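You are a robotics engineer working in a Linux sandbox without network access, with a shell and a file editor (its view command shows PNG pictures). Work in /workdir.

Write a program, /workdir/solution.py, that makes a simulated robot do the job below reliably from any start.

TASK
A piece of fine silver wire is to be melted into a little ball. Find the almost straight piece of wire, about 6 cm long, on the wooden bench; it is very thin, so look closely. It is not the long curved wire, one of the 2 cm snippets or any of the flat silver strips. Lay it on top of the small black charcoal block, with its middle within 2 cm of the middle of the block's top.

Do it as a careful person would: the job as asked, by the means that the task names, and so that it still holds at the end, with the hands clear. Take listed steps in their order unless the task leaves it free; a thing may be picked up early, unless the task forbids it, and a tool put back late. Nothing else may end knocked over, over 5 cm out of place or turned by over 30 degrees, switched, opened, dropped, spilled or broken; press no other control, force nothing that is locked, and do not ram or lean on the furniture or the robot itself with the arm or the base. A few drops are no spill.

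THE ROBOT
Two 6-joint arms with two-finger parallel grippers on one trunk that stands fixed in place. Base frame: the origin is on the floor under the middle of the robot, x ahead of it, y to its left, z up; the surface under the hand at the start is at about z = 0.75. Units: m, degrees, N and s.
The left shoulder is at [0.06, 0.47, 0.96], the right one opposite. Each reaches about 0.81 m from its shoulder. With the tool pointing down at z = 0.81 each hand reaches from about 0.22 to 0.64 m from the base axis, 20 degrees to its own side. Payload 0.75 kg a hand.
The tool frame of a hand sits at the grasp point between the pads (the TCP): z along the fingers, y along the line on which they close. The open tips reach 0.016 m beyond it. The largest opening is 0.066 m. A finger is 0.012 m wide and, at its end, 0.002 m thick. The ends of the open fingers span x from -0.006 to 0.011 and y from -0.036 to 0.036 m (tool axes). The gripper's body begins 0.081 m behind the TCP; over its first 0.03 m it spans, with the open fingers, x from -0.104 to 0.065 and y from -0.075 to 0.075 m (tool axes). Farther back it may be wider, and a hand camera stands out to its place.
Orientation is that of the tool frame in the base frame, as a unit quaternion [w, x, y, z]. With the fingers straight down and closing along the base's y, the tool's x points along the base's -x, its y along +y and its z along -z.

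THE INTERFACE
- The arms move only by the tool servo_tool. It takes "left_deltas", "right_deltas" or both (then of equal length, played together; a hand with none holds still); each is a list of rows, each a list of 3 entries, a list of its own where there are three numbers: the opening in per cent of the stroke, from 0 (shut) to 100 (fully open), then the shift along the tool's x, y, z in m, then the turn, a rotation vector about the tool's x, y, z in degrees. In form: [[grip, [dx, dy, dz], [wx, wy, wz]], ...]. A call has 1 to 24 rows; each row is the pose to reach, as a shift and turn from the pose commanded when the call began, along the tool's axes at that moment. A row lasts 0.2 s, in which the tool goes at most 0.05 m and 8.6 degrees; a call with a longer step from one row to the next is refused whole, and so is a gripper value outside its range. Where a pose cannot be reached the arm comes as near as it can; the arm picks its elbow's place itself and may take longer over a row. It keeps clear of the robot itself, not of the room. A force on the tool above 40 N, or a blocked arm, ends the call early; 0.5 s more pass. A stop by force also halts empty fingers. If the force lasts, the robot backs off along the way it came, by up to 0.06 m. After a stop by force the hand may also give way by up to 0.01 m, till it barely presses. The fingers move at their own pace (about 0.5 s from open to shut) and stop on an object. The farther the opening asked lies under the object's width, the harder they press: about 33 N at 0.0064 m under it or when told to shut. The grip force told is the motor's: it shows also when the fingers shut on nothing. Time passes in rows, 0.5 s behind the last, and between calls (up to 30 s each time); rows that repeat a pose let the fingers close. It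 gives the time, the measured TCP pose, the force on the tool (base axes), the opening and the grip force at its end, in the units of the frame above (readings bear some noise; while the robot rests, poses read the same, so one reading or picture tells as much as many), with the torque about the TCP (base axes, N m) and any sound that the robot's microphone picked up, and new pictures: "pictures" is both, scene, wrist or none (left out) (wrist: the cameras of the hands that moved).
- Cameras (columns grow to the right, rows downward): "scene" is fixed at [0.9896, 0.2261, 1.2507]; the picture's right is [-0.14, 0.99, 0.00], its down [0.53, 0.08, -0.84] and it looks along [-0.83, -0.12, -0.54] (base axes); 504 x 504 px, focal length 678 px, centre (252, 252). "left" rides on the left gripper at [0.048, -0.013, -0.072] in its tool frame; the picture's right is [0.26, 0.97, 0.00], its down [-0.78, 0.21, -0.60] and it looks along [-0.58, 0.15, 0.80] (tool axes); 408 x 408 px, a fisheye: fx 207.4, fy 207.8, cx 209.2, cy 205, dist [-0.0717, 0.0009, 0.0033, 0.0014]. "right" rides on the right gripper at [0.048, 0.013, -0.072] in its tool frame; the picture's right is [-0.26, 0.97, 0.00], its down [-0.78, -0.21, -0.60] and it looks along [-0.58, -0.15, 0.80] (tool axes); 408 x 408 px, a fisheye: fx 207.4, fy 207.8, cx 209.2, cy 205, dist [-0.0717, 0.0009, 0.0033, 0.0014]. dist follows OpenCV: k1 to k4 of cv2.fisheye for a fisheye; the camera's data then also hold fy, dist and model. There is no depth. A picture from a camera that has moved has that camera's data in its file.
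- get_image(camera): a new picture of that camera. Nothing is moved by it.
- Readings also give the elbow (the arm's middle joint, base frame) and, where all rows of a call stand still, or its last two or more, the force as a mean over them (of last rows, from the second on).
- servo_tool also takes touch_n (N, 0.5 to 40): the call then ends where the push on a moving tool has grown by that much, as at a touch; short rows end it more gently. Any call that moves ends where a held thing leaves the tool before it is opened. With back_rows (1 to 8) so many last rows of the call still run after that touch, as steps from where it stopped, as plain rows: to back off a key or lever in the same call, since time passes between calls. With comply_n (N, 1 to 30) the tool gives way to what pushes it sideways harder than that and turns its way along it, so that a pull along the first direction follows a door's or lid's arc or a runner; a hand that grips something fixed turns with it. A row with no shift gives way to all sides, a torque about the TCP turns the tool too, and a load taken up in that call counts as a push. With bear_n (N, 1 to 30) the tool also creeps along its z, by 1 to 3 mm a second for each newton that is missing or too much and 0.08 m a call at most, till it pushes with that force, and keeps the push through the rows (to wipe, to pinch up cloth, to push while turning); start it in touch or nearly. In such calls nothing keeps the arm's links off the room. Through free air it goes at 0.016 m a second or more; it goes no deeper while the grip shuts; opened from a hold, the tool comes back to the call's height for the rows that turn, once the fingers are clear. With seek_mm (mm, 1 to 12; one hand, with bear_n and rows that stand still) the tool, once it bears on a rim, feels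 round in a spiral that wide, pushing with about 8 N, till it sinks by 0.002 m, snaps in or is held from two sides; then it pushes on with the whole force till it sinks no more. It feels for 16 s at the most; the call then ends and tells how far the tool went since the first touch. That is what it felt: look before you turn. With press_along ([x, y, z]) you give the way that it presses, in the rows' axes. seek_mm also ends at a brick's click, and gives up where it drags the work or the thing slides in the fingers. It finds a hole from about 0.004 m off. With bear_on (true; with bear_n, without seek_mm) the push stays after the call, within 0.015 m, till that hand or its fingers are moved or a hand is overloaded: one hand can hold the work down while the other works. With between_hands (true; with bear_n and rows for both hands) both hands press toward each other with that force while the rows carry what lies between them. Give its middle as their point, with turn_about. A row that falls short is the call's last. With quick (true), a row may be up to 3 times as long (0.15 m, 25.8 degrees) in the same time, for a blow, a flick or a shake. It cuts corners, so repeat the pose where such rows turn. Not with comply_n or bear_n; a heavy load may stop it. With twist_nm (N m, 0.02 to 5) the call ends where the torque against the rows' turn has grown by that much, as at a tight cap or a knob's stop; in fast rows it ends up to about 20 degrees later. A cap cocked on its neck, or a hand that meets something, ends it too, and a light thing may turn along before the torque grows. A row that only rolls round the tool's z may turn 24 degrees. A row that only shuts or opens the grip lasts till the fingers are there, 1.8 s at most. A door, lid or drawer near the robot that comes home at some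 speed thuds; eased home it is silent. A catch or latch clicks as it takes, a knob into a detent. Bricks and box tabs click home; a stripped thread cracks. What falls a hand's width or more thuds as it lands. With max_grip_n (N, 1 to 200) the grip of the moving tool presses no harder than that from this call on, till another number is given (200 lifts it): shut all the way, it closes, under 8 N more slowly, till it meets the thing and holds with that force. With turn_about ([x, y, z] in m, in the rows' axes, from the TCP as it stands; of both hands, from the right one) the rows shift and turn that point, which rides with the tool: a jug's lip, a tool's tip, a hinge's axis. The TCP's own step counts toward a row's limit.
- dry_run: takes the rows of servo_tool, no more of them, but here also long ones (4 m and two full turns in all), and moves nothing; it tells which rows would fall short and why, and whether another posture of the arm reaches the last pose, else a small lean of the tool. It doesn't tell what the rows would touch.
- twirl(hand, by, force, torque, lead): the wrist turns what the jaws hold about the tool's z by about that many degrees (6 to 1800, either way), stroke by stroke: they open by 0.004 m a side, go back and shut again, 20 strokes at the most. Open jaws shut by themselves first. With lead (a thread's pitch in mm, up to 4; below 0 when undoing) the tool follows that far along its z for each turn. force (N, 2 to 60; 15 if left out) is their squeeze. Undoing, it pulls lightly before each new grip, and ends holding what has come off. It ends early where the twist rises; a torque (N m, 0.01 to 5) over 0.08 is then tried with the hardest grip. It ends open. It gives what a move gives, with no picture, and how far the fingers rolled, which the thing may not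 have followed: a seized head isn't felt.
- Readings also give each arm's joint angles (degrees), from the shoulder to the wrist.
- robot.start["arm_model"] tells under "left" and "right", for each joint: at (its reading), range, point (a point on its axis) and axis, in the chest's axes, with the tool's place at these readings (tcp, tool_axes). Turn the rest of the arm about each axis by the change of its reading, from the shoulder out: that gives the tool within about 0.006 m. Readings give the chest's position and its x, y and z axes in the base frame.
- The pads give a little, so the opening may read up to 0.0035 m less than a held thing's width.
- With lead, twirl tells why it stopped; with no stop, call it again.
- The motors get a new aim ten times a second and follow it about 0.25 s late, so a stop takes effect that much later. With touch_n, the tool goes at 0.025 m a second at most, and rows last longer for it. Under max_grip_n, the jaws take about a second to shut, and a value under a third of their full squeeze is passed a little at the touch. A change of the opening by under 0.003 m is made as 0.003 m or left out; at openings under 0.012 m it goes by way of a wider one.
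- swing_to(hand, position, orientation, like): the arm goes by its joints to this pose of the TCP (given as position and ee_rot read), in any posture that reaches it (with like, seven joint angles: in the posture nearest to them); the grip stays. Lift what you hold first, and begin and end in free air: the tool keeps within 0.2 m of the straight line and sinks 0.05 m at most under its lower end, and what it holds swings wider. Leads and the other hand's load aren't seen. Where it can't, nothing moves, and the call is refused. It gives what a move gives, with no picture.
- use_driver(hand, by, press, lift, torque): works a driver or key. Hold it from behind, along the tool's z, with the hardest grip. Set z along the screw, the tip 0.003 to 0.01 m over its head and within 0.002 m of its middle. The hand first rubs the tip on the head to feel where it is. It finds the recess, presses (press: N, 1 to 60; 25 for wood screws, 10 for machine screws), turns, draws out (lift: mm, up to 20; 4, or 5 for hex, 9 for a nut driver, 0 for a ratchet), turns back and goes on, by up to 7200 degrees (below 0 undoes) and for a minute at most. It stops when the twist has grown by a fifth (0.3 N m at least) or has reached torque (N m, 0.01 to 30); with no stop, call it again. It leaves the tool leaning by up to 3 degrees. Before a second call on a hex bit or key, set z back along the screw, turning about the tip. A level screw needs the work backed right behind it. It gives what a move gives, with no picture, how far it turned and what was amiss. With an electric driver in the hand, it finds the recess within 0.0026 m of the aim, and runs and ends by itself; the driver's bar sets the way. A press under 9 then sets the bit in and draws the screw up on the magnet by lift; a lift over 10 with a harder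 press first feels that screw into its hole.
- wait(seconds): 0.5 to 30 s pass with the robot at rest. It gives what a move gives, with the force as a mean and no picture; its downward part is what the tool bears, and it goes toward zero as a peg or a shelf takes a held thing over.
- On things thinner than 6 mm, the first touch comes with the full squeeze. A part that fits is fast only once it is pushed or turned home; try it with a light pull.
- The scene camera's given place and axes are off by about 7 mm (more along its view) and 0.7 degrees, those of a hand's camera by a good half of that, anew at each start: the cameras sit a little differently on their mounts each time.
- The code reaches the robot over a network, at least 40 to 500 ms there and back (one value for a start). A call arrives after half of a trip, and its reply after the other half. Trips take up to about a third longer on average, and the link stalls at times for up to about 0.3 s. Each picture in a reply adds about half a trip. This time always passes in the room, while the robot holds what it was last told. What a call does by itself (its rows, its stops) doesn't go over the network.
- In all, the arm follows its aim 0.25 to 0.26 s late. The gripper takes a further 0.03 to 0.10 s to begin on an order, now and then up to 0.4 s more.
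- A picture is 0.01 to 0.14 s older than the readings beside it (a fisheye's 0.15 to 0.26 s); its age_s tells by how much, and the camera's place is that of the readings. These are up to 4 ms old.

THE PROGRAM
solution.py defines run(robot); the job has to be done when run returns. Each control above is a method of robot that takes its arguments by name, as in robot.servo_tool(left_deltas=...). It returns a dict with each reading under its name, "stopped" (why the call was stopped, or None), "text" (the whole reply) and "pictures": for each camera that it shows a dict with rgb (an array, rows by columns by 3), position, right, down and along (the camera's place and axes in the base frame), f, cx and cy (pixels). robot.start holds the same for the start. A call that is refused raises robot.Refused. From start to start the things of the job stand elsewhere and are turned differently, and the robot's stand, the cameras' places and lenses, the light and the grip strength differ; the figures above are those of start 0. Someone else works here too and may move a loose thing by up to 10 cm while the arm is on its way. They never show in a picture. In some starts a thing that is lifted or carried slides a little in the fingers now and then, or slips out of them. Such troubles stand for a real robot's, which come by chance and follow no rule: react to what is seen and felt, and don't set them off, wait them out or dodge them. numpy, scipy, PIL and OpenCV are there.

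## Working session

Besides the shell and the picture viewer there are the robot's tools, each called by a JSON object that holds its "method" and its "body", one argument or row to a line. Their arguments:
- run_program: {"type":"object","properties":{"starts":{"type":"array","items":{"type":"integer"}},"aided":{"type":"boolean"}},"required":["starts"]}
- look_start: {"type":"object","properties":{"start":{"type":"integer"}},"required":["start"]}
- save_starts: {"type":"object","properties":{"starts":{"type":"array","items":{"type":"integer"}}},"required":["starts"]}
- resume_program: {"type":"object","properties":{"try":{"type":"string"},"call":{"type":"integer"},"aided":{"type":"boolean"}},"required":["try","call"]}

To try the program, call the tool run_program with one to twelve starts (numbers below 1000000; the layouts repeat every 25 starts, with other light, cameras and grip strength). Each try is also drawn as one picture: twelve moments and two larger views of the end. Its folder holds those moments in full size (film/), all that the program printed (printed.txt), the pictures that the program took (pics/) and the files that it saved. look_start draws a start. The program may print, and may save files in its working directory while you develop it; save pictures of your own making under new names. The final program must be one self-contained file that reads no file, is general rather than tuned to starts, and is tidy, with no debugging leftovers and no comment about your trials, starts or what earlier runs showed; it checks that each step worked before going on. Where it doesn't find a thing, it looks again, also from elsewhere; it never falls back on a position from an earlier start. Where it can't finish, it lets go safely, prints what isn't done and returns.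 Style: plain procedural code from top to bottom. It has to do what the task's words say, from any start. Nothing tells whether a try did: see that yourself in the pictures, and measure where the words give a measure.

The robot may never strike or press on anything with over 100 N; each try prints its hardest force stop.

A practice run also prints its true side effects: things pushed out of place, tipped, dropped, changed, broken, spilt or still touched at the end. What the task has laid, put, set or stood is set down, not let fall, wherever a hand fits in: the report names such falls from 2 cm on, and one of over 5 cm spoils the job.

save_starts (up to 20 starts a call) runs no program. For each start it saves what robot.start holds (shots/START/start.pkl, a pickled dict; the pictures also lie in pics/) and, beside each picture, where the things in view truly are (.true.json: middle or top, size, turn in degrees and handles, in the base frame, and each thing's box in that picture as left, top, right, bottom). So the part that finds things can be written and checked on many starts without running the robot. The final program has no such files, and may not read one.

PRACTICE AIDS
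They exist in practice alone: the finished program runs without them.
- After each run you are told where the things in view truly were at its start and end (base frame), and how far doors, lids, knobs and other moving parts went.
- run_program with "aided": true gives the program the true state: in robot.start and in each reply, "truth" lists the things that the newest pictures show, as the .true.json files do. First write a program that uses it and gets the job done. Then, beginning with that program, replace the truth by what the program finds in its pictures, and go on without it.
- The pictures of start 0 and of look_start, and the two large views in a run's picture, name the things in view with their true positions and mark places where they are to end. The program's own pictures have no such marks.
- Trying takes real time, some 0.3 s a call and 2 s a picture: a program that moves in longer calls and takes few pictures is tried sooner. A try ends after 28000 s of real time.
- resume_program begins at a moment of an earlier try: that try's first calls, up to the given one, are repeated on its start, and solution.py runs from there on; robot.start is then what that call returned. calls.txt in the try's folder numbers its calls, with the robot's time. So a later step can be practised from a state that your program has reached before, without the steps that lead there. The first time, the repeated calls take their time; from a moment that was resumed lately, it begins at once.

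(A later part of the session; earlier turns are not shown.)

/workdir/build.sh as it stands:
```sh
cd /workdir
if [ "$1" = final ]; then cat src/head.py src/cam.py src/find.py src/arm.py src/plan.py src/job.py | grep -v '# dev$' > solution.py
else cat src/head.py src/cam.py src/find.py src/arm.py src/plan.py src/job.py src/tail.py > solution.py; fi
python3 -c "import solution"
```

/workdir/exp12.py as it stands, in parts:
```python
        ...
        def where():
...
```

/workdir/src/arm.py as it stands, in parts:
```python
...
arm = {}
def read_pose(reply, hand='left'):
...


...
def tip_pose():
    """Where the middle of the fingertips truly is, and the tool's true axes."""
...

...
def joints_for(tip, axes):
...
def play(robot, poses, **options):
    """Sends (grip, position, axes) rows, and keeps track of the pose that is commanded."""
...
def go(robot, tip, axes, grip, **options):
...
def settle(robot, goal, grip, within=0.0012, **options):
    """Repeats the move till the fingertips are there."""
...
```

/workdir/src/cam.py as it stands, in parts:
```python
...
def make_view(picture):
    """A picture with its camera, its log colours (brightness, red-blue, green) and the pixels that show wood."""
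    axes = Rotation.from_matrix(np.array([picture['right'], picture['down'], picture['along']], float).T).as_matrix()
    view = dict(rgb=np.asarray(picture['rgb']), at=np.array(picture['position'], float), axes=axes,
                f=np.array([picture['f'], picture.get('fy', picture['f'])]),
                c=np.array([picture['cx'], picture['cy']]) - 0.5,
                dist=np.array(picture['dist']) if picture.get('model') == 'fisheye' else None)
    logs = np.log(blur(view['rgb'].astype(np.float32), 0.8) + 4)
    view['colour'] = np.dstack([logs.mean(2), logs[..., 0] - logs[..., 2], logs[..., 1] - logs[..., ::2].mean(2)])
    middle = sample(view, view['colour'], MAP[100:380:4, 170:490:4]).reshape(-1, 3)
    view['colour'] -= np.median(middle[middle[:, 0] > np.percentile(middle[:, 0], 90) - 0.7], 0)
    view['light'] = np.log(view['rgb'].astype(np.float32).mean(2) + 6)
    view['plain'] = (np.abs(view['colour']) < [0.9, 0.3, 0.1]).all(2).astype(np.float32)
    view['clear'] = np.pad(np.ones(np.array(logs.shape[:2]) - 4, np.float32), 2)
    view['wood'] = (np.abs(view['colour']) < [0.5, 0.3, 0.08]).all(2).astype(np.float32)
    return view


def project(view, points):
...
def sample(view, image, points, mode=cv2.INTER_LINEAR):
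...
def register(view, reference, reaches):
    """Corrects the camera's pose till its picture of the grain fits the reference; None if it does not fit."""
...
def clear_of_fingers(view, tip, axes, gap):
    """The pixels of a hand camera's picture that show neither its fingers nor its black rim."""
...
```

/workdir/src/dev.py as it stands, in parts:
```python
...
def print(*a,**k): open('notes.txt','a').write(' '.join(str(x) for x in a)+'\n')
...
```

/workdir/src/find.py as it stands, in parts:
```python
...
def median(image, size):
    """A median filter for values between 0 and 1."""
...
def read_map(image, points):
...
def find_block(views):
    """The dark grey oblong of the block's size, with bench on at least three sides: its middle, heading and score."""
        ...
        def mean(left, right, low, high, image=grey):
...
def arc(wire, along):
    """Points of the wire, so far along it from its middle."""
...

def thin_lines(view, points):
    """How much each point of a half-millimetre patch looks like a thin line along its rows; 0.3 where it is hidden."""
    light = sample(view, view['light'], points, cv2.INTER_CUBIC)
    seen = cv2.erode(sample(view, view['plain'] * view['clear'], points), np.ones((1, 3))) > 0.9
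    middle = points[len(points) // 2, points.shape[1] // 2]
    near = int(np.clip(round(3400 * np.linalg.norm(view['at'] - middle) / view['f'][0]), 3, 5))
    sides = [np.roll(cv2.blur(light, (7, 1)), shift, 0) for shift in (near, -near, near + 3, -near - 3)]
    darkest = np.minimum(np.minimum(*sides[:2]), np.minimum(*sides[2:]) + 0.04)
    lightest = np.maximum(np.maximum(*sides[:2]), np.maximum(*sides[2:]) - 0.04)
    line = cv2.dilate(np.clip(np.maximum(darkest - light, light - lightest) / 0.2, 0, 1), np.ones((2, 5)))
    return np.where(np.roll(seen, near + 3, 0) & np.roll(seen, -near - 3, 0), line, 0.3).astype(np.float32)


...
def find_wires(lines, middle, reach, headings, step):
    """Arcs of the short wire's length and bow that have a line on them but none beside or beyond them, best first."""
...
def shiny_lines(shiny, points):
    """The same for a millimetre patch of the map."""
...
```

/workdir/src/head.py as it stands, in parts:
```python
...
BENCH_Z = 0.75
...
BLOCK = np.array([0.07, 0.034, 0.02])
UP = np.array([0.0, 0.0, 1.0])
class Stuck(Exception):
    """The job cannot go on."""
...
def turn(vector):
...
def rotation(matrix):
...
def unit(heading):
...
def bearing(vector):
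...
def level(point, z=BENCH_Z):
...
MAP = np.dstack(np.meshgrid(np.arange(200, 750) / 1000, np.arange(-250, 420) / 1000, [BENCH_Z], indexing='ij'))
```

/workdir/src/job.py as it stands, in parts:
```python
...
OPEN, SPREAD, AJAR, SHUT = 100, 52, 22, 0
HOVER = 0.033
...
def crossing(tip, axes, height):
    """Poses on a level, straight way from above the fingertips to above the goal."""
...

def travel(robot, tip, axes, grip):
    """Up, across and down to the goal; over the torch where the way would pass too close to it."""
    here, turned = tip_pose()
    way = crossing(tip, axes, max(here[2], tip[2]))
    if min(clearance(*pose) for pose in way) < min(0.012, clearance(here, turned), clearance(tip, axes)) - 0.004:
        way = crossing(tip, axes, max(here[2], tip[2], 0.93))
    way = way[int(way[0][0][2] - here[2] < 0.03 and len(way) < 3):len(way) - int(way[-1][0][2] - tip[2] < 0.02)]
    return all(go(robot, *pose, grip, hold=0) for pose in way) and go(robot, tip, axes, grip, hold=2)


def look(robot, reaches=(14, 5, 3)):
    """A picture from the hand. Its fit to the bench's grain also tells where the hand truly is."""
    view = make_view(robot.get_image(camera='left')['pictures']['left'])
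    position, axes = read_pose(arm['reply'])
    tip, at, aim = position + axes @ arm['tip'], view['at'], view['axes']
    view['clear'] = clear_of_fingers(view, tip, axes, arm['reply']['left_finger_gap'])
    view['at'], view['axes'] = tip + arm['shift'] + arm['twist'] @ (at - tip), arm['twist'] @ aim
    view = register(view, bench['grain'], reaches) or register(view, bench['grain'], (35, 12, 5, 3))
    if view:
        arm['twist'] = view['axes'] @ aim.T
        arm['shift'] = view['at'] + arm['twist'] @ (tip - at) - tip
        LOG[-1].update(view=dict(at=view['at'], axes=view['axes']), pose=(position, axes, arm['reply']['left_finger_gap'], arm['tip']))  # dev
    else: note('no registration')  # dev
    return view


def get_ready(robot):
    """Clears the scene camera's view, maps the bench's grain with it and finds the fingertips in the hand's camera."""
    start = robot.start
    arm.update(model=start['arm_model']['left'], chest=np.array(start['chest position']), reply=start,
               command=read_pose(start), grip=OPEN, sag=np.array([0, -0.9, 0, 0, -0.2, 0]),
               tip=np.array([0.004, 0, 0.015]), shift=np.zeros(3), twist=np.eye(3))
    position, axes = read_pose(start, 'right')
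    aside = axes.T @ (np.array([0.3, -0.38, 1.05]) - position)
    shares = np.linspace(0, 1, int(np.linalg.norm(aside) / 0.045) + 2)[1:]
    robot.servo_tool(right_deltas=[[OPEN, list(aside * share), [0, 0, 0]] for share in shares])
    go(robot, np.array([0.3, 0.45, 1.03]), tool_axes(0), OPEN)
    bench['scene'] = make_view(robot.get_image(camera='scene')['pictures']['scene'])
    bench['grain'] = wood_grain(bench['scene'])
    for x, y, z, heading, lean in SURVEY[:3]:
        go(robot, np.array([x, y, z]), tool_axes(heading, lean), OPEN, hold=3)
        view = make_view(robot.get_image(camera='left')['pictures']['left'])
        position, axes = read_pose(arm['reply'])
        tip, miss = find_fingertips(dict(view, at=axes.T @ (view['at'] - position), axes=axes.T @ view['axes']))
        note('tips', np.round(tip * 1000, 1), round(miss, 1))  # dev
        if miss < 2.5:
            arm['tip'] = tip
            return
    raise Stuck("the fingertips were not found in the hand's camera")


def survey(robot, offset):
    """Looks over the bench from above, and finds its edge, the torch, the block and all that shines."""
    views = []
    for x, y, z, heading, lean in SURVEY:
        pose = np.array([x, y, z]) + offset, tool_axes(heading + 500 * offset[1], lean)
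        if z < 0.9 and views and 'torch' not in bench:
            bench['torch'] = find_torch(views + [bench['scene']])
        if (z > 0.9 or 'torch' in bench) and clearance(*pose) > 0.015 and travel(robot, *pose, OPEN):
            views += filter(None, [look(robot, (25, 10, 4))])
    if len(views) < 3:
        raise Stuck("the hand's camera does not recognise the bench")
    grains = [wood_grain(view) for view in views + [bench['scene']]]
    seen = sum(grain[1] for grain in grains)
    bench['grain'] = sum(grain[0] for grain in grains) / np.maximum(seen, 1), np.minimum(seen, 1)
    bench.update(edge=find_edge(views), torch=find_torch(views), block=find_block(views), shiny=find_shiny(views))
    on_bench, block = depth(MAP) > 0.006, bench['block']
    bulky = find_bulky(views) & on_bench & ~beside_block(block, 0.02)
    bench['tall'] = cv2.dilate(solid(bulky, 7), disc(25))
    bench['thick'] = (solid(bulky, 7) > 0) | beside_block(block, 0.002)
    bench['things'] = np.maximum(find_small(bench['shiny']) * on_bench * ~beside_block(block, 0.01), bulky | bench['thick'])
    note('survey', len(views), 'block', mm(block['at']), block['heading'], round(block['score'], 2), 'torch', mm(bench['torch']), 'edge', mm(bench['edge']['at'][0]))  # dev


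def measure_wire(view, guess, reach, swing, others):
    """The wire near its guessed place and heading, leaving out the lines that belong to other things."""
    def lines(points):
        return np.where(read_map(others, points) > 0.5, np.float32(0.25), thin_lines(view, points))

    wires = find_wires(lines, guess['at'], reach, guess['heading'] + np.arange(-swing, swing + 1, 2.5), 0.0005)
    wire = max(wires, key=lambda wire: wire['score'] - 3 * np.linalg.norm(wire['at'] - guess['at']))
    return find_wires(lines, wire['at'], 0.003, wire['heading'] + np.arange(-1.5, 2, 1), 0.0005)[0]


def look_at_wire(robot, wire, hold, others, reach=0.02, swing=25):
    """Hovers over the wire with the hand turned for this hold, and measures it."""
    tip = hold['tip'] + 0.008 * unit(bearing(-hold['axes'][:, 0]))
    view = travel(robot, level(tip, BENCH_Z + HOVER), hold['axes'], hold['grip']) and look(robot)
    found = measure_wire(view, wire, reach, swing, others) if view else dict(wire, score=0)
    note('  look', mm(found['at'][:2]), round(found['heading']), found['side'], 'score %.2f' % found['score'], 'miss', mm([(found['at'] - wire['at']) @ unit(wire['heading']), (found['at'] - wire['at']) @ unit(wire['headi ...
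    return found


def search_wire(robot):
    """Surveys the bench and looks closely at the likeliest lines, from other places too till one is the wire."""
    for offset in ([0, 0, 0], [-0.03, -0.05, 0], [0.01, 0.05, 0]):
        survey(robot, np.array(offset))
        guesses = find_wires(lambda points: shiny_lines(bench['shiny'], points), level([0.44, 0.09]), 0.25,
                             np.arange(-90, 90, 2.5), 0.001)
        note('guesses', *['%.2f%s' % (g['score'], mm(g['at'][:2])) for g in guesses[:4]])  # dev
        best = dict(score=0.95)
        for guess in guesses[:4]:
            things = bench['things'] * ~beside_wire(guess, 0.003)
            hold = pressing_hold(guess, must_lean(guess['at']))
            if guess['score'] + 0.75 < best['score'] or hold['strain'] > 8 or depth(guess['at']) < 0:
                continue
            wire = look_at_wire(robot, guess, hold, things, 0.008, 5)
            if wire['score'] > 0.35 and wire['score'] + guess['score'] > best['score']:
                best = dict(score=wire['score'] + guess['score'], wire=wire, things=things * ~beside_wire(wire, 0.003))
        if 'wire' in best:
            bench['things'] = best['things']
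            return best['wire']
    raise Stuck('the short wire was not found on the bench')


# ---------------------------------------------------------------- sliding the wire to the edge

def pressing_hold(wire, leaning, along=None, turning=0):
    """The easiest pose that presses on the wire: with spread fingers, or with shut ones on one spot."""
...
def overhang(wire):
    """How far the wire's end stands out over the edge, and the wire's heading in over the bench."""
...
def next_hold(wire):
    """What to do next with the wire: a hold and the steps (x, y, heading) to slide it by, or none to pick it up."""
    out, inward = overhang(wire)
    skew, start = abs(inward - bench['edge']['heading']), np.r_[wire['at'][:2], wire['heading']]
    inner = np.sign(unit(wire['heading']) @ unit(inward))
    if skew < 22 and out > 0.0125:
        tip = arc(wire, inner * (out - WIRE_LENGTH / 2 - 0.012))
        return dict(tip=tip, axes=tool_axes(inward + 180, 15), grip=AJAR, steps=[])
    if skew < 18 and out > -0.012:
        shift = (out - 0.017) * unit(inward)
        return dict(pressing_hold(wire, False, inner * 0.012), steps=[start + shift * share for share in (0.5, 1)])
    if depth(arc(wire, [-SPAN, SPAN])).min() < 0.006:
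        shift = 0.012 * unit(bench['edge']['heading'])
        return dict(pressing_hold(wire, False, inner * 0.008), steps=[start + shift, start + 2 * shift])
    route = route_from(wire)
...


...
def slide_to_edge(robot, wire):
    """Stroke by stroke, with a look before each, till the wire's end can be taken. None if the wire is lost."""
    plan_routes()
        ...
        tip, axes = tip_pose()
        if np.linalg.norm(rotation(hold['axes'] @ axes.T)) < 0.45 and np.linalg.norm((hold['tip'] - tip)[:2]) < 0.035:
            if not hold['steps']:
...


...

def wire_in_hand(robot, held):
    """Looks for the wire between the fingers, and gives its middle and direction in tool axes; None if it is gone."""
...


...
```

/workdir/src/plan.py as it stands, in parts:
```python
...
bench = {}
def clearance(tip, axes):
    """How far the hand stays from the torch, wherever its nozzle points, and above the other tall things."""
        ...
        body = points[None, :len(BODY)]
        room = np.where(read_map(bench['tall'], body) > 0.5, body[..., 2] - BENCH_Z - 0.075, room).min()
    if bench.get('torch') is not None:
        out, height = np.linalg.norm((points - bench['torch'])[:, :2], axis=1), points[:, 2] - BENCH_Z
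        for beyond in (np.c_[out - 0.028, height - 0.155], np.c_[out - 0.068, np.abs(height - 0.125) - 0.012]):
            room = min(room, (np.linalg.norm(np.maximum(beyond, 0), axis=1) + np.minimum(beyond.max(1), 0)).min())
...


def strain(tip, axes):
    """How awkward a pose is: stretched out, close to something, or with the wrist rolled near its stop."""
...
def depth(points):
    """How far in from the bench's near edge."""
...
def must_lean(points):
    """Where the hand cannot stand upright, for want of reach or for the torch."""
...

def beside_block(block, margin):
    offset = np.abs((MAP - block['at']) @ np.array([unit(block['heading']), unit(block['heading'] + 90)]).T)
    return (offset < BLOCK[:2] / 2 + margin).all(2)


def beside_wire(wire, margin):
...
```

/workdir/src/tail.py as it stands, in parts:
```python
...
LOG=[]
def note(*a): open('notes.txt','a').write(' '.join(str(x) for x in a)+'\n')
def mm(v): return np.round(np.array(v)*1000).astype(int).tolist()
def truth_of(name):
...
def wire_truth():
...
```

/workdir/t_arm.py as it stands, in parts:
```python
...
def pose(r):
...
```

```bash
cd /workdir; python3 - <<'E'
import re
def sub(f,a,b,n=1):
    s=open(f).read(); assert s.count(a)>=1,(f,a); open(f,'w').write(s.replace(a,b) if n==0 else s.replace(a,b,n))
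sub('src/cam.py',"""    middle = sample(view, view['colour'], MAP[100:380:4, 170:490:4]).reshape(-1, 3)
    view['colour'] -= np.median(middle[middle[:, 0] > np.percentile(middle[:, 0], 90) - 0.7], 0)
""","""    places = MAP[70:380:4, 170:490:4]
    off_centre = np.linalg.norm(project(view, places) - view['c'], axis=2)
    middle = sample(view, view['colour'], places)[off_centre < max(view['c'][1] - 5, np.percentile(off_centre, 1))]
    view['colour'] -= np.median(middle[middle[:, 0] > np.percentile(middle[:, 0], 90) - 0.7], 0)
""")
sub('src/find.py','''def thin_lines(view, points):
    """How much each point of a half-millimetre patch looks like a thin line along its rows; 0.3 where it is hidden."""
    light = sample(view, view['light'], points, cv2.INTER_CUBIC)
    seen = cv2.erode(sample(view, view['plain'] * view['clear'], points), np.ones((1, 3))) > 0.9
''','''def thin_lines(view, points, bare):
    """How much each point of a half-millimetre patch looks like a thin line along its rows; 0.3 where it is hidden.

    Only wood counts as a ground for the line, except in the bare cells of the map.
    """
    light = sample(view, view['light'], points, cv2.INTER_CUBIC)
    ground = np.maximum(sample(view, view['plain'], points), read_map(bare, points))
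    seen = cv2.erode(ground * sample(view, view['clear'], points), np.ones((1, 3))) > 0.9
''')
sub('src/plan.py',"""        room = np.where(read_map(bench['tall'], body) > 0.5, body[..., 2] - BENCH_Z - 0.075, room).min()
""","""        room = np.where(read_map(bench['tall'], body) > 0.5, body[..., 2] - BENCH_Z - 0.075, room).min()
        near = np.abs(in_block(bench['block'], points)) < BLOCK[:2] / 2 + 0.006
        room = np.where(near.all(1), points[:, 2] - BENCH_Z - BLOCK[2] + 0.002, room).min()
""")
sub('src/plan.py','''def beside_block(block, margin):
    offset = np.abs((MAP - block['at']) @ np.array([unit(block['heading']), unit(block['heading'] + 90)]).T)
    return (offset < BLOCK[:2] / 2 + margin).all(2)
''','''def in_block(block, points):
    """How far from the block's middle, along it and across it."""
    return (points - block['at']) @ np.array([unit(block['heading']), unit(block['heading'] + 90)]).T


def beside_block(block, margin):
    return (np.abs(in_block(block, MAP)) < BLOCK[:2] / 2 + margin).all(2)
''')
s=open('src/job.py').read()
a=s.index('def travel('); b=s.index('def get_ready(')
s=s[:a]+'''def travel(robot, tip, axes, grip):
    """Up, across and down to the goal; higher where the way would pass too close to the block or the torch."""
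    here, turned = tip_pose()
    room = min(0.012, clearance(here, turned), clearance(tip, axes)) - 0.002
    for height in (0, BENCH_Z + 0.05, 0.93):
        way = crossing(tip, axes, max(here[2], tip[2], height))
        if min(clearance(*pose) for pose in way) > room:
            break
    way = way[int(way[0][0][2] - here[2] < 0.012):len(way) - int(way[-1][0][2] - tip[2] < 0.012)]
    return all(go(robot, *pose, grip, hold=0) for pose in way) and go(robot, tip, axes, grip, hold=2)


def look(robot, reaches=(14, 5, 3)):
    """A picture from the hand. Where it can be fitted to the bench's grain, it also tells where the hand truly is."""
    view = make_view(robot.get_image(camera='left')['pictures']['left'])
    position, axes = read_pose(arm['reply'])
    tip, at, aim = position + axes @ arm['tip'], view['at'], view['axes']
    view['clear'] = clear_of_fingers(view, tip, axes, arm['reply']['left_finger_gap'])
    view['at'], view['axes'] = tip + arm['shift'] + arm['twist'] @ (at - tip), arm['twist'] @ aim
    fitted = register(view, bench['grain'], reaches) or register(view, bench['grain'], (35, 12, 5, 3))
    if fitted:
        arm['twist'] = fitted['axes'] @ aim.T
        arm['shift'] = fitted['at'] + arm['twist'] @ (tip - at) - tip
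    else: note('no registration')  # dev
    LOG[-1].update(view=dict(at=(fitted or view)['at'], axes=(fitted or view)['axes'], fitted=bool(fitted)), pose=(position, axes, arm['reply']['left_finger_gap'], arm['tip']))  # dev
    return dict(fitted or view, fitted=bool(fitted))


'''+s[b:]
s=s.replace("            views += filter(None, [look(robot, (25, 10, 4))])\n","            views += [view for view in [look(robot, (25, 10, 4))] if view['fitted']]\n")
a=s.index('def measure_wire('); b=s.index('# ---------------------------------------------------------------- sliding')
s=s[:a]+'''def measure_wire(view, guess, reach, swing, others):
    """The wire near its guessed place and heading, leaving out the lines that belong to other things."""
    bare = ((depth(MAP) < 0.004) | beside_block(bench['block'], 0.02 if guess['at'][2] > BENCH_Z else -1)).astype(np.float32)

    def lines(points):
        return np.where(read_map(others, points) > 0.5, np.float32(0.25), thin_lines(view, points, bare))

    wires = find_wires(lines, guess['at'], reach, guess['heading'] + np.arange(-swing, swing + 1, 2.5), 0.0005)
    wire = max(wires, key=lambda wire: wire['score'] - 3 * np.linalg.norm(wire['at'] - guess['at']))
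    return find_wires(lines, wire['at'], 0.003, wire['heading'] + np.arange(-1.5, 2, 1), 0.0005)[0]


def look_at_wire(robot, wire, hold, others, reach=0.02, swing=25):
    """Hovers over the wire with the hand turned for this hold, and measures it."""
    tip = hold['tip'] + 0.008 * unit(bearing(-hold['axes'][:, 0]))
    tip = level(tip + max(0.012 - depth(tip), 0) * unit(bench['edge']['heading']), BENCH_Z + HOVER)
    if not travel(robot, tip, hold['axes'], hold['grip']):
        return dict(wire, score=0)
    found = measure_wire(look(robot), wire, reach, swing, others)
    note('  look', mm(found['at'][:2]), round(found['heading']), found['side'], 'score %.2f' % found['score'], 'miss', mm([(found['at'] - wire['at']) @ unit(wire['heading']), (found['at'] - wire['at']) @ unit(wire['heading'] + 90)]), round(found['heading'] - wire['heading']), 'truth', wire_truth())  # dev
    return found


def search_wire(robot):
    """Surveys the bench and looks closely at the likeliest lines, from other places too till one is the wire."""
    for offset in ([0, 0, 0], [-0.03, -0.05, 0], [0.01, 0.05, 0]):
        survey(robot, np.array(offset))
        guesses = find_wires(lambda points: np.where(depth(points) < 0.004, 0.35, shiny_lines(bench['shiny'], points)),
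                             level([0.44, 0.09]), 0.25, np.arange(-90, 90, 2.5), 0.001)
        guesses = [guess for guess in guesses if depth(guess['at']) > 0
                   and read_map(bench['thick'], arc(guess, [np.linspace(-0.025, 0.025, 11)])).mean() < 0.15]
        note('guesses', *['%.2f%s' % (g['score'], mm(g['at'][:2])) for g in guesses[:4]])  # dev
        best = dict(score=0.95)
        for guess in guesses[:4]:
            things = bench['things'] * ~beside_wire(guess, 0.003)
            hold = pressing_hold(guess, must_lean(guess['at']))
            if guess['score'] + 0.75 < best['score'] or hold['strain'] > 8:
                continue
            wire = look_at_wire(robot, guess, hold, things, 0.01, 5)
            if wire['score'] > 0.35 and wire['score'] + guess['score'] > best['score']:
                best = dict(score=wire['score'] + guess['score'], wire=wire, things=things * ~beside_wire(wire, 0.003))
        if 'wire' in best:
            bench['things'] = best['things']
            return best['wire']
    raise Stuck('the short wire was not found on the bench')


'''+s[b:]
s=s.replace("if skew < 22 and out > 0.0125:","if skew < 22 and out > 0.013:").replace("shift = (out - 0.017) * unit(inward)","shift = (out - 0.019) * unit(inward)")
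s=s.replace("np.linalg.norm((hold['tip'] - tip)[:2]) < 0.035:","np.linalg.norm((hold['tip'] - tip)[:2]) < 0.04:")
a=s.index('def wire_in_hand(')
s=s[:a]+'''def wire_in_hand(view, held):
    """The middle and direction, in tool axes, of the wire between the fingers; None if it is not seen there."""
    tip, axes = tip_pose()
    guess = dict(at=tip + axes @ held['middle'], heading=bearing(axes @ held['along']))
    wire = measure_wire(view, guess, 0.012, 20, np.zeros(MAP.shape[:2]))
    note('  in hand %.2f' % wire['score'], mm([(wire['at'] - guess['at']) @ unit(guess['heading']), (wire['at'] - guess['at']) @ unit(guess['heading'] + 90)]), round(wire['heading'] - guess['heading']), 'at', mm(wire['at']), wire_truth())  # dev
    if wire['score'] > 0.3:
        return dict(middle=axes.T @ (wire['at'] - tip), along=axes.T @ unit(wire['heading']))
    return None


def pick_up(robot, wire):
    """Takes the wire by the end that stands out, lifts it and brings it in over the bench."""
    hold, inward = next_hold(wire), overhang(wire)[1]
    settle(robot, joints_for(hold['tip'] + 0.008 * UP, hold['axes']), AJAR, step=0.008)
    if not settle(robot, joints_for(hold['tip'] - GRIP_DEPTH * UP, hold['axes']), AJAR, step=0.004):
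        go(robot, hold['tip'] + HOVER * UP, hold['axes'], AJAR, step=0.008)
        note('did not get down')  # dev
        return None
    play(robot, [(SHUT,) + arm['command']] * 3, max_grip_n=GRIP_FORCE)
    tip, axes = tip_pose()
    held = dict(middle=axes.T @ (wire['at'] - tip), along=axes.T @ unit(inward))
    note('gripped', mm(tip - hold['tip']), 'gap', arm['reply']['left_finger_gap'], arm['reply']['left_finger_force'], 'overhang', mm(overhang(wire)[0]), wire_truth())  # dev
    go(robot, level(tip, BENCH_Z + 0.008), axes, SHUT, step=0.005)
    go(robot, level(tip + 0.06 * unit(inward), BENCH_Z + CARRY), axes, SHUT, step=0.012, hold=2)
    return wire_in_hand(look(robot), held)


def laying_pose(held, block):
    """The easiest pose that holds the wire level, its middle over the block's and the fingertips just above the top."""
    along, poses = held['along'], []
    down = UP - along[2] * along
    down /= np.linalg.norm(down)
    upright, now = np.array([along, np.cross(-down, along), -down]), tip_pose()[1]
    for heading in range(-180, 180, 15):
        for roll in range(-32, 33, 8):
            axes = turn(np.radians(heading) * UP) @ turn([np.radians(roll), 0, 0]) @ upright
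            tip = level(block['at'] - axes @ held['middle'], BENCH_Z + BLOCK[2] + 0.003)
            askew = abs(np.sin(np.radians(heading - block['heading'])))
            change = np.linalg.norm(rotation(axes @ now.T))
            poses.append((strain(tip, axes) + abs(roll) / 40 + 0.6 * askew + 0.1 * change, tip, axes))
    note('lay strain %.1f' % min(p[0] for p in poses))  # dev
    return min(poses, key=lambda pose: pose[0])[1:]


def carry(robot, tip, axes):
    """Brings the held wire there low over the bench, so that it cannot fall far."""
    way = crossing(tip, axes, BENCH_Z + CARRY)
    return all(go(robot, *pose, SHUT, step=0.02, hold=2 * (pose is way[-1])) for pose in way[1:])


def lay_down(robot, held):
    """Carries the wire to the block, sees that both are where they should be, and lets go just above the top."""
    tip, axes = laying_pose(held, bench['block'])
    carry(robot, tip_pose()[0] + 0.02 * unit(bench['edge']['heading']), axes)
    for _ in range(5):
        carry(robot, tip, axes)
        view = look(robot)
        held = wire_in_hand(view, held)
        if not held:
            return False
        block = find_block([view])
        note('block', mm(block['at'] - bench['block']['at']), round(block['score'], 2), 'tool', round(bearing(-axes[:, 0])), round(np.degrees(np.arccos(-axes[2, 2]))), wire_truth())  # dev
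        if np.linalg.norm(block['at'] - bench['block']['at']) < 0.008:
            break
        break  # dev
    tip = level(bench['block']['at'] - axes @ held['middle'], tip[2])
    settle(robot, joints_for(tip, axes), SHUT, step=0.004)
    note('down', mm(tip_pose()[0] - tip), wire_truth())  # dev
    play(robot, [(AJAR,) + arm['command']] * 4)
    go(robot, tip + 0.02 * UP, axes, AJAR, step=0.005, max_grip_n=200)
    go(robot, tip + 0.03 * UP + 0.01 * unit(bearing(-axes[:, 0])), axes, OPEN, hold=2)
    view = look(robot)
    block = find_block([view])
    guess = dict(at=level(bench['block']['at'], BENCH_Z + BLOCK[2]), heading=bearing(axes @ held['along']))
    wire = measure_wire(view, guess, 0.02, 30, np.zeros(MAP.shape[:2]))
    note('laid %.2f' % wire['score'], mm(wire['at'] - block['at']), 'block', mm(block['at'] - bench['block']['at']), round(block['score'], 2), wire_truth(), mm(truth_of('charcoal block')['centre']))  # dev
    go(robot, level(tip, 0.93), axes, OPEN)
    return True


GRIP_FORCE, GRIP_DEPTH, CARRY = 3, 0.008, 0.032


def run(robot):
    try:
        get_ready(robot)
        wire = None
        for _ in range(4):
            wire = slide_to_edge(robot, wire or search_wire(robot))
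            held = wire and pick_up(robot, wire)
            if held and lay_down(robot, held):
                break
    except Stuck as reason:
        print('Not done:', reason)
        note('Not done:', reason)  # dev
'''
open('src/job.py','w').write(s)
E
sh build.sh
```

```text
(no output)
```

{"method": "run_program", "body": {
  "starts": [3,1,2,7],
  "aided": true
}}

```text
start 3: the program ran to its end; ended at 233 s after 127 calls; force stops 0; side effects: none; picture: runs/042_start3/film.png
truly, at the start (base frame, m): short silver wire middle [0.345, -0.005, 0.75], turned -90.0 degrees; charcoal block middle [0.613, 0.098, 0.76], turned 179.0 degrees; silver bezel strip middle [0.328, 0.204, 0.751], turned -90.0 degrees; long silver offcut middle [0.38, 0.231, 0.75], turned -90.0 degrees; first silver bezel strip bend middle [0.336, 0.186, 0.75], turned to 0.0 degrees (shut 0.0, open 80.0); short silver offcut middle [0.394, 0.228, 0.75], turned -90.0 degrees; second silver bezel strip bend middle [0.345, 0.17, 0.75], turned to 0.0 degrees (shut 0.0, open 80.0); brass tweezers middle [0.44, 0.221, 0.755], turned 46.0 degrees; third silver bezel strip bend middle [0.352, 0.154, 0.751], turned to 0.0 degrees (shut 0.0, open 80.0); brass tweezers arm middle [0.439, 0.227, 0.755], turned to -0.0 degrees (shut 0.0, open 4.0); fourth silver bezel strip bend middle [0.358, 0.141, 0.752], turned to 0.0 degrees (shut 0.0, open 80.0); soldering pick middle [0.434, 0.177, 0.754], turned 43.0 degrees; silver star plate middle [0.464, 0.143, 0.75], turned -90.0 degrees; silver star plate middle [0.487, 0.176, 0.75], turned -90.0 degrees; torch igniter button middle [0.585, -0.075, 0.897], slid to -0.0 (shut 0.0, open 0.005); torch gas knob middle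 [0.585, -0.1, 0.875], turned to 0.0 degrees (shut 0.0, open 120.0)
truly, at the end (base frame, m): short silver wire middle [0.613, 0.14, 0.75], turned -115.0 degrees; charcoal block middle [0.613, 0.098, 0.76], turned 179.0 degrees; lilac case lid middle [0.733, 0.097, 0.822], turned to -0.0 degrees (shut 0.0, open 105.0); third hand swivel middle [0.61, 0.271, 0.818], turned to 0.0 degrees (shut -80.0, open 80.0); third hand arm middle [0.59, 0.301, 0.818], turned to 0.0 degrees (shut -25.0, open 50.0); lilac case middle [0.733, 0.097, 0.784], turned -91.0 degrees; steel heat shield middle [0.712, 0.245, 0.785], turned -90.0 degrees; torch igniter button middle [0.585, -0.075, 0.897], slid to -0.0 (shut 0.0, open 0.005); third hand stand middle [0.611, 0.272, 0.781], turned -90.0 degrees; third hand jaw middle [0.58, 0.339, 0.826], turned to -0.0 degrees (shut 0.0, open 10.0); pink stone middle [0.489, 0.175, 0.752], turned -90.0 degrees; white stone middle [0.49, 0.18, 0.751], turned -90.0 degrees; silver star plate middle [0.487, 0.176, 0.75], turned -90.0 degrees; silver star plate middle [0.47, 0.115, 0.75], turned -90.0 degrees; silver star plate middle [0.464, 0.143, 0.75], turned -90.0 degrees; butane blowtorch middle [0.585, -0.059, 0.821], turned -90.0 degrees
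truly, parts that move: first silver bezel strip bend turns from 0 (shut) to 80 (open) degrees: 0 at the start, 0 to 0 on the way, 0 at the end; second silver bezel strip bend turns from 0 (shut) to 80 (open) degrees: 0 at the start, 0 to 0 on the way, 0 at the end; third silver bezel strip bend turns from 0 (shut) to 80 (open) degrees: 0 at the start, 0 to 0 on the way, 0 at the end; brass tweezers arm turns from 0 (shut) to 4 (open) degrees: -0 at the start, -0 to -0 on the way, -0 at the end; fourth silver bezel strip bend turns from 0 (shut) to 80 (open) degrees: 0 at the start, 0 to 0 on the way, 0 at the end; torch igniter button slides from 0 (shut) to 5 (open) mm: -0 at the start, -0 to -0 on the way, -0 at the end; torch gas knob turns from 0 (shut) to 120 (open) degrees: 0 at the start, 0 to 0 on the way, 0 at the end; third hand jaw turns from 0 (shut) to 10 (open) degrees: -0 at the start, -0 to -0 on the way, -0 at the end

start 1: the program ran to its end; ended at 487 s after 295 calls; force stops 0; side effects: none; picture: runs/042_start1/film.png
truly, at the start (base frame, m): charcoal block middle [0.568, 0.169, 0.76], turned 11.0 degrees; torch igniter button middle [0.585, -0.075, 0.897], slid to -0.0 (shut 0.0, open 0.005); torch gas knob middle [0.585, -0.1, 0.875], turned to 0.0 degrees (shut 0.0, open 120.0); butane blowtorch middle [0.585, -0.059, 0.821], turned -90.0 degrees; long silver offcut middle [0.38, 0.231, 0.75], turned -90.0 degrees; short silver offcut middle [0.394, 0.228, 0.75], turned -90.0 degrees; brass tweezers arm middle [0.439, 0.227, 0.755], turned to -0.0 degrees (shut 0.0, open 4.0); silver bezel strip middle [0.328, 0.204, 0.751], turned -90.0 degrees; brass tweezers middle [0.44, 0.221, 0.755], turned 46.0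 degrees; narrow silver ring middle [0.515, -0.18, 0.756], turned -90.0 degrees; soldering block middle [0.409, 0.456, 0.786], turned -69.0 degrees; first silver bezel strip bend middle [0.336, 0.186, 0.75], turned to 0.0 degrees (shut 0.0, open 80.0); third hand jaw middle [0.58, 0.339, 0.826], turned to -0.0 degrees (shut 0.0, open 10.0); fourth silver bezel strip bend middle [0.358, 0.141, 0.752], turned to 0.0 degrees (shut 0.0, open 80.0); second silver bezel strip bend middle [0.345, 0.17, 0.75], turned to 0.0 degrees (shut 0.0, open 80.0); soldering pick middle [0.434, 0.177, 0.754], turned 43.0 degrees
truly, at the end (base frame, m): short silver wire middle [0.572, 0.168, 0.77], turned 157.0 degrees; charcoal block middle [0.562, 0.168, 0.76], turned 9.0 degrees; silver bezel strip middle [0.328, 0.204, 0.751], turned -90.0 degrees; first silver bezel strip bend middle [0.336, 0.186, 0.75], turned to 0.0 degrees (shut 0.0, open 80.0); second silver bezel strip bend middle [0.345, 0.17, 0.75], turned to 0.0 degrees (shut 0.0, open 80.0); third silver bezel strip bend middle [0.352, 0.154, 0.751], turned to 0.0 degrees (shut 0.0, open 80.0); long silver offcut middle [0.38, 0.231, 0.75], turned -90.0 degrees; fourth silver bezel strip bend middle [0.358, 0.141, 0.752], turned to 0.0 degrees (shut 0.0, open 80.0); short silver offcut middle [0.394, 0.228, 0.75], turned -90.0 degrees; soldering pick middle [0.434, 0.177, 0.754], turned 43.0 degrees; brass tweezers middle [0.44, 0.221, 0.755], turned 46.0 degrees; brass tweezers arm middle [0.439, 0.227, 0.755], turned to -0.0 degrees (shut 0.0, open 4.0); silver star plate middle [0.464, 0.143, 0.75], turned -90.0 degrees; silver star plate middle [0.487, 0.176, 0.75], turned -90.0 degrees; silver star plate middle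 [0.47, 0.115, 0.75], turned -90.0 degrees; soldering block middle [0.409, 0.456, 0.786], turned -69.0 degrees
truly, parts that move: torch igniter button slides from 0 (shut) to 5 (open) mm: -0 at the start, -0 to -0 on the way, -0 at the end; torch gas knob turns from 0 (shut) to 120 (open) degrees: 0 at the start, 0 to 0 on the way, 0 at the end; brass tweezers arm turns from 0 (shut) to 4 (open) degrees: -0 at the start, -0 to -0 on the way, -0 at the end; first silver bezel strip bend turns from 0 (shut) to 80 (open) degrees: 0 at the start, 0 to 0 on the way, 0 at the end; third hand jaw turns from 0 (shut) to 10 (open) degrees: -0 at the start, -0 to -0 on the way, -0 at the end; fourth silver bezel strip bend turns from 0 (shut) to 80 (open) degrees: 0 at the start, 0 to 0 on the way, 0 at the end; second silver bezel strip bend turns from 0 (shut) to 80 (open) degrees: 0 at the start, 0 to 0 on the way, 0 at the end; third hand arm turns from -25 (shut) to 50 (open) degrees: 0 at the start, 0 to 0 on the way, 0 at the end
Not done: the short wire was not found on the bench

start 2: the program ran to its end; ended at 370 s after 181 calls; force stops 0; side effects: none; picture: runs/042_start2/film.png
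truly, at the start (base frame, m): short silver wire middle [0.354, 0.12, 0.75], turned -90.0 degrees; charcoal block middle [0.488, 0.017, 0.76], turned -32.0 degrees; third hand jaw middle [0.58, 0.339, 0.826], turned to -0.0 degrees (shut 0.0, open 10.0); third hand arm middle [0.59, 0.301, 0.818], turned to 0.0 degrees (shut -25.0, open 50.0); third hand swivel middle [0.61, 0.271, 0.818], turned to 0.0 degrees (shut -80.0, open 80.0); brass tweezers arm middle [0.439, 0.227, 0.755], turned to -0.0 degrees (shut 0.0, open 4.0); brass tweezers middle [0.44, 0.221, 0.755], turned 46.0 degrees; soldering block middle [0.409, 0.456, 0.786], turned -69.0 degrees; short silver offcut middle [0.394, 0.228, 0.75], turned -90.0 degrees; long silver offcut middle [0.38, 0.231, 0.75], turned -90.0 degrees; soldering board middle [0.451, 0.465, 0.771], turned -90.0 degrees; third hand stand middle [0.611, 0.272, 0.781], turned -90.0 degrees; silver star plate middle [0.487, 0.176, 0.75], turned -90.0 degrees; torch igniter button middle [0.585, -0.075, 0.897], slid to -0.0 (shut 0.0, open 0.005); soldering pick middle [0.434, 0.177, 0.754], turned 43.0 degrees; wire rack middle [0.443, 0.476, 0.757], turned -90.0 degrees
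truly, at the end (base frame, m): short silver wire middle [0.469, 0.021, 0.769], turned 56.0 degrees; charcoal block middle [0.488, 0.017, 0.76], turned -32.0 degrees; torch igniter button middle [0.585, -0.075, 0.897], slid to -0.0 (shut 0.0, open 0.005); torch gas knob middle [0.585, -0.1, 0.875], turned to 0.0 degrees (shut 0.0, open 120.0); butane blowtorch middle [0.585, -0.059, 0.821], turned -90.0 degrees; second long silver wire bend middle [0.415, 0.029, 0.75], turned to -0.0 degrees (shut 0.0, open 80.0); third long silver wire bend middle [0.394, 0.0, 0.75], turned to -0.0 degrees (shut 0.0, open 80.0); first long silver wire bend middle [0.417, 0.064, 0.75], turned to -0.0 degrees (shut 0.0, open 80.0); thin silver offcut middle [0.447, 0.086, 0.75], turned -90.0 degrees; long silver wire middle [0.403, 0.096, 0.75], turned -90.0 degrees; silver star plate middle [0.47, 0.115, 0.75], turned -90.0 degrees; silver star plate middle [0.464, 0.143, 0.75], turned -90.0 degrees; soldering pick middle [0.434, 0.177, 0.754], turned 43.0 degrees; fourth silver bezel strip bend middle [0.358, 0.141, 0.752], turned to 0.0 degrees (shut 0.0, open 80.0); narrow silver ring middle [0.515, -0.18, 0.756], turned -90.0 degrees; silver star plate middle [0.487, 0.176, 0.75], turned -90.0 degrees
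truly, parts that move: third hand jaw turns from 0 (shut) to 10 (open) degrees: -0 at the start, -0 to -0 on the way, -0 at the end; third hand arm turns from -25 (shut) to 50 (open) degrees: 0 at the start, 0 to 0 on the way, 0 at the end; third hand swivel turns from -80 (shut) to 80 (open) degrees: 0 at the start, 0 to 0 on the way, 0 at the end; brass tweezers arm turns from 0 (shut) to 4 (open) degrees: -0 at the start, -0 to -0 on the way, -0 at the end; torch igniter button slides from 0 (shut) to 5 (open) mm: -0 at the start, -0 to -0 on the way, -0 at the end; second long silver wire bend turns from 0 (shut) to 80 (open) degrees: -0 at the start, -0 to -0 on the way, -0 at the end; first long silver wire bend turns from 0 (shut) to 80 (open) degrees: -0 at the start, -0 to -0 on the way, -0 at the end; third long silver wire bend turns from 0 (shut) to 80 (open) degrees: -0 at the start, -0 to -0 on the way, -0 at the end

start 7: the program ran to its end; ended at 334 s after 198 calls; force stops 0; side effects: none; picture: runs/042_start7/film.png
truly, at the start (base frame, m): short silver wire middle [0.337, 0.201, 0.75], turned -90.0 degrees; charcoal block middle [0.495, 0.158, 0.76], turned 25.0 degrees; soldering block middle [0.409, 0.556, 0.786], turned -69.0 degrees; third hand jaw middle [0.58, 0.439, 0.826], turned to -0.0 degrees (shut 0.0, open 10.0); long silver offcut middle [0.38, 0.331, 0.75], turned -90.0 degrees; short silver offcut middle [0.394, 0.328, 0.75], turned -90.0 degrees; brass tweezers arm middle [0.439, 0.327, 0.755], turned to -0.0 degrees (shut 0.0, open 4.0); brass tweezers middle [0.44, 0.321, 0.755], turned 46.0 degrees; soldering board middle [0.451, 0.565, 0.771], turned -90.0 degrees; third hand arm middle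 [0.59, 0.401, 0.818], turned to 0.0 degrees (shut -25.0, open 50.0); silver bezel strip middle [0.328, 0.304, 0.751], turned -90.0 degrees; wire rack middle [0.443, 0.576, 0.757], turned -90.0 degrees; first silver bezel strip bend middle [0.336, 0.286, 0.75], turned to 0.0 degrees (shut 0.0, open 80.0); soldering pick middle [0.434, 0.277, 0.754], turned 43.0 degrees; third hand swivel middle [0.61, 0.371, 0.818], turned to 0.0 degrees (shut -80.0, open 80.0); second silver bezel strip bend middle [0.345, 0.27, 0.75], turned to 0.0 degrees (shut 0.0, open 80.0)
truly, at the end (base frame, m): short silver wire middle [0.474, 0.16, 0.769], turned 18.0 degrees; charcoal block middle [0.495, 0.158, 0.76], turned 25.0 degrees; torch igniter button middle [0.585, 0.025, 0.897], slid to -0.0 (shut 0.0, open 0.005); thin silver offcut middle [0.447, 0.186, 0.75], turned -90.0 degrees; first long silver wire bend middle [0.418, 0.164, 0.75], turned to -0.0 degrees (shut 0.0, open 80.0); white stone middle [0.47, 0.213, 0.751], turned -90.0 degrees; red stone middle [0.475, 0.214, 0.752], turned -60.0 degrees; silver star plate middle [0.47, 0.215, 0.75], turned -90.0 degrees; long silver wire middle [0.403, 0.196, 0.75], turned -90.0 degrees; opal stone middle [0.468, 0.237, 0.751], turned -90.0 degrees; purple stone middle [0.466, 0.242, 0.752], turned -90.0 degrees; silver star plate middle [0.464, 0.243, 0.75], turned -90.0 degrees; opal stone middle [0.468, 0.248, 0.751], turned -90.0 degrees; green stone middle [0.467, 0.251, 0.751], turned -90.0 degrees; butane blowtorch middle [0.585, 0.041, 0.821], turned -90.0 degrees; soldering pick middle [0.434, 0.277, 0.754], turned 43.0 degrees
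truly, parts that move: third hand jaw turns from 0 (shut) to 10 (open) degrees: -0 at the start, -0 to -0 on the way, -0 at the end; brass tweezers arm turns from 0 (shut) to 4 (open) degrees: -0 at the start, -0 to -0 on the way, -0 at the end; third hand arm turns from -25 (shut) to 50 (open) degrees: 0 at the start, 0 to 0 on the way, 0 at the end; first silver bezel strip bend turns from 0 (shut) to 80 (open) degrees: 0 at the start, 0 to 0 on the way, 0 at the end; third hand swivel turns from -80 (shut) to 80 (open) degrees: 0 at the start, 0 to 0 on the way, 0 at the end; second silver bezel strip bend turns from 0 (shut) to 80 (open) degrees: 0 at the start, 0 to 0 on the way, 0 at the end; torch igniter button slides from 0 (shut) to 5 (open) mm: -0 at the start, -0 to -0 on the way, -0 at the end; torch gas knob turns from 0 (shut) to 120 (open) degrees: 0 at the start, 0 to 0 on the way, 0 at the end
```

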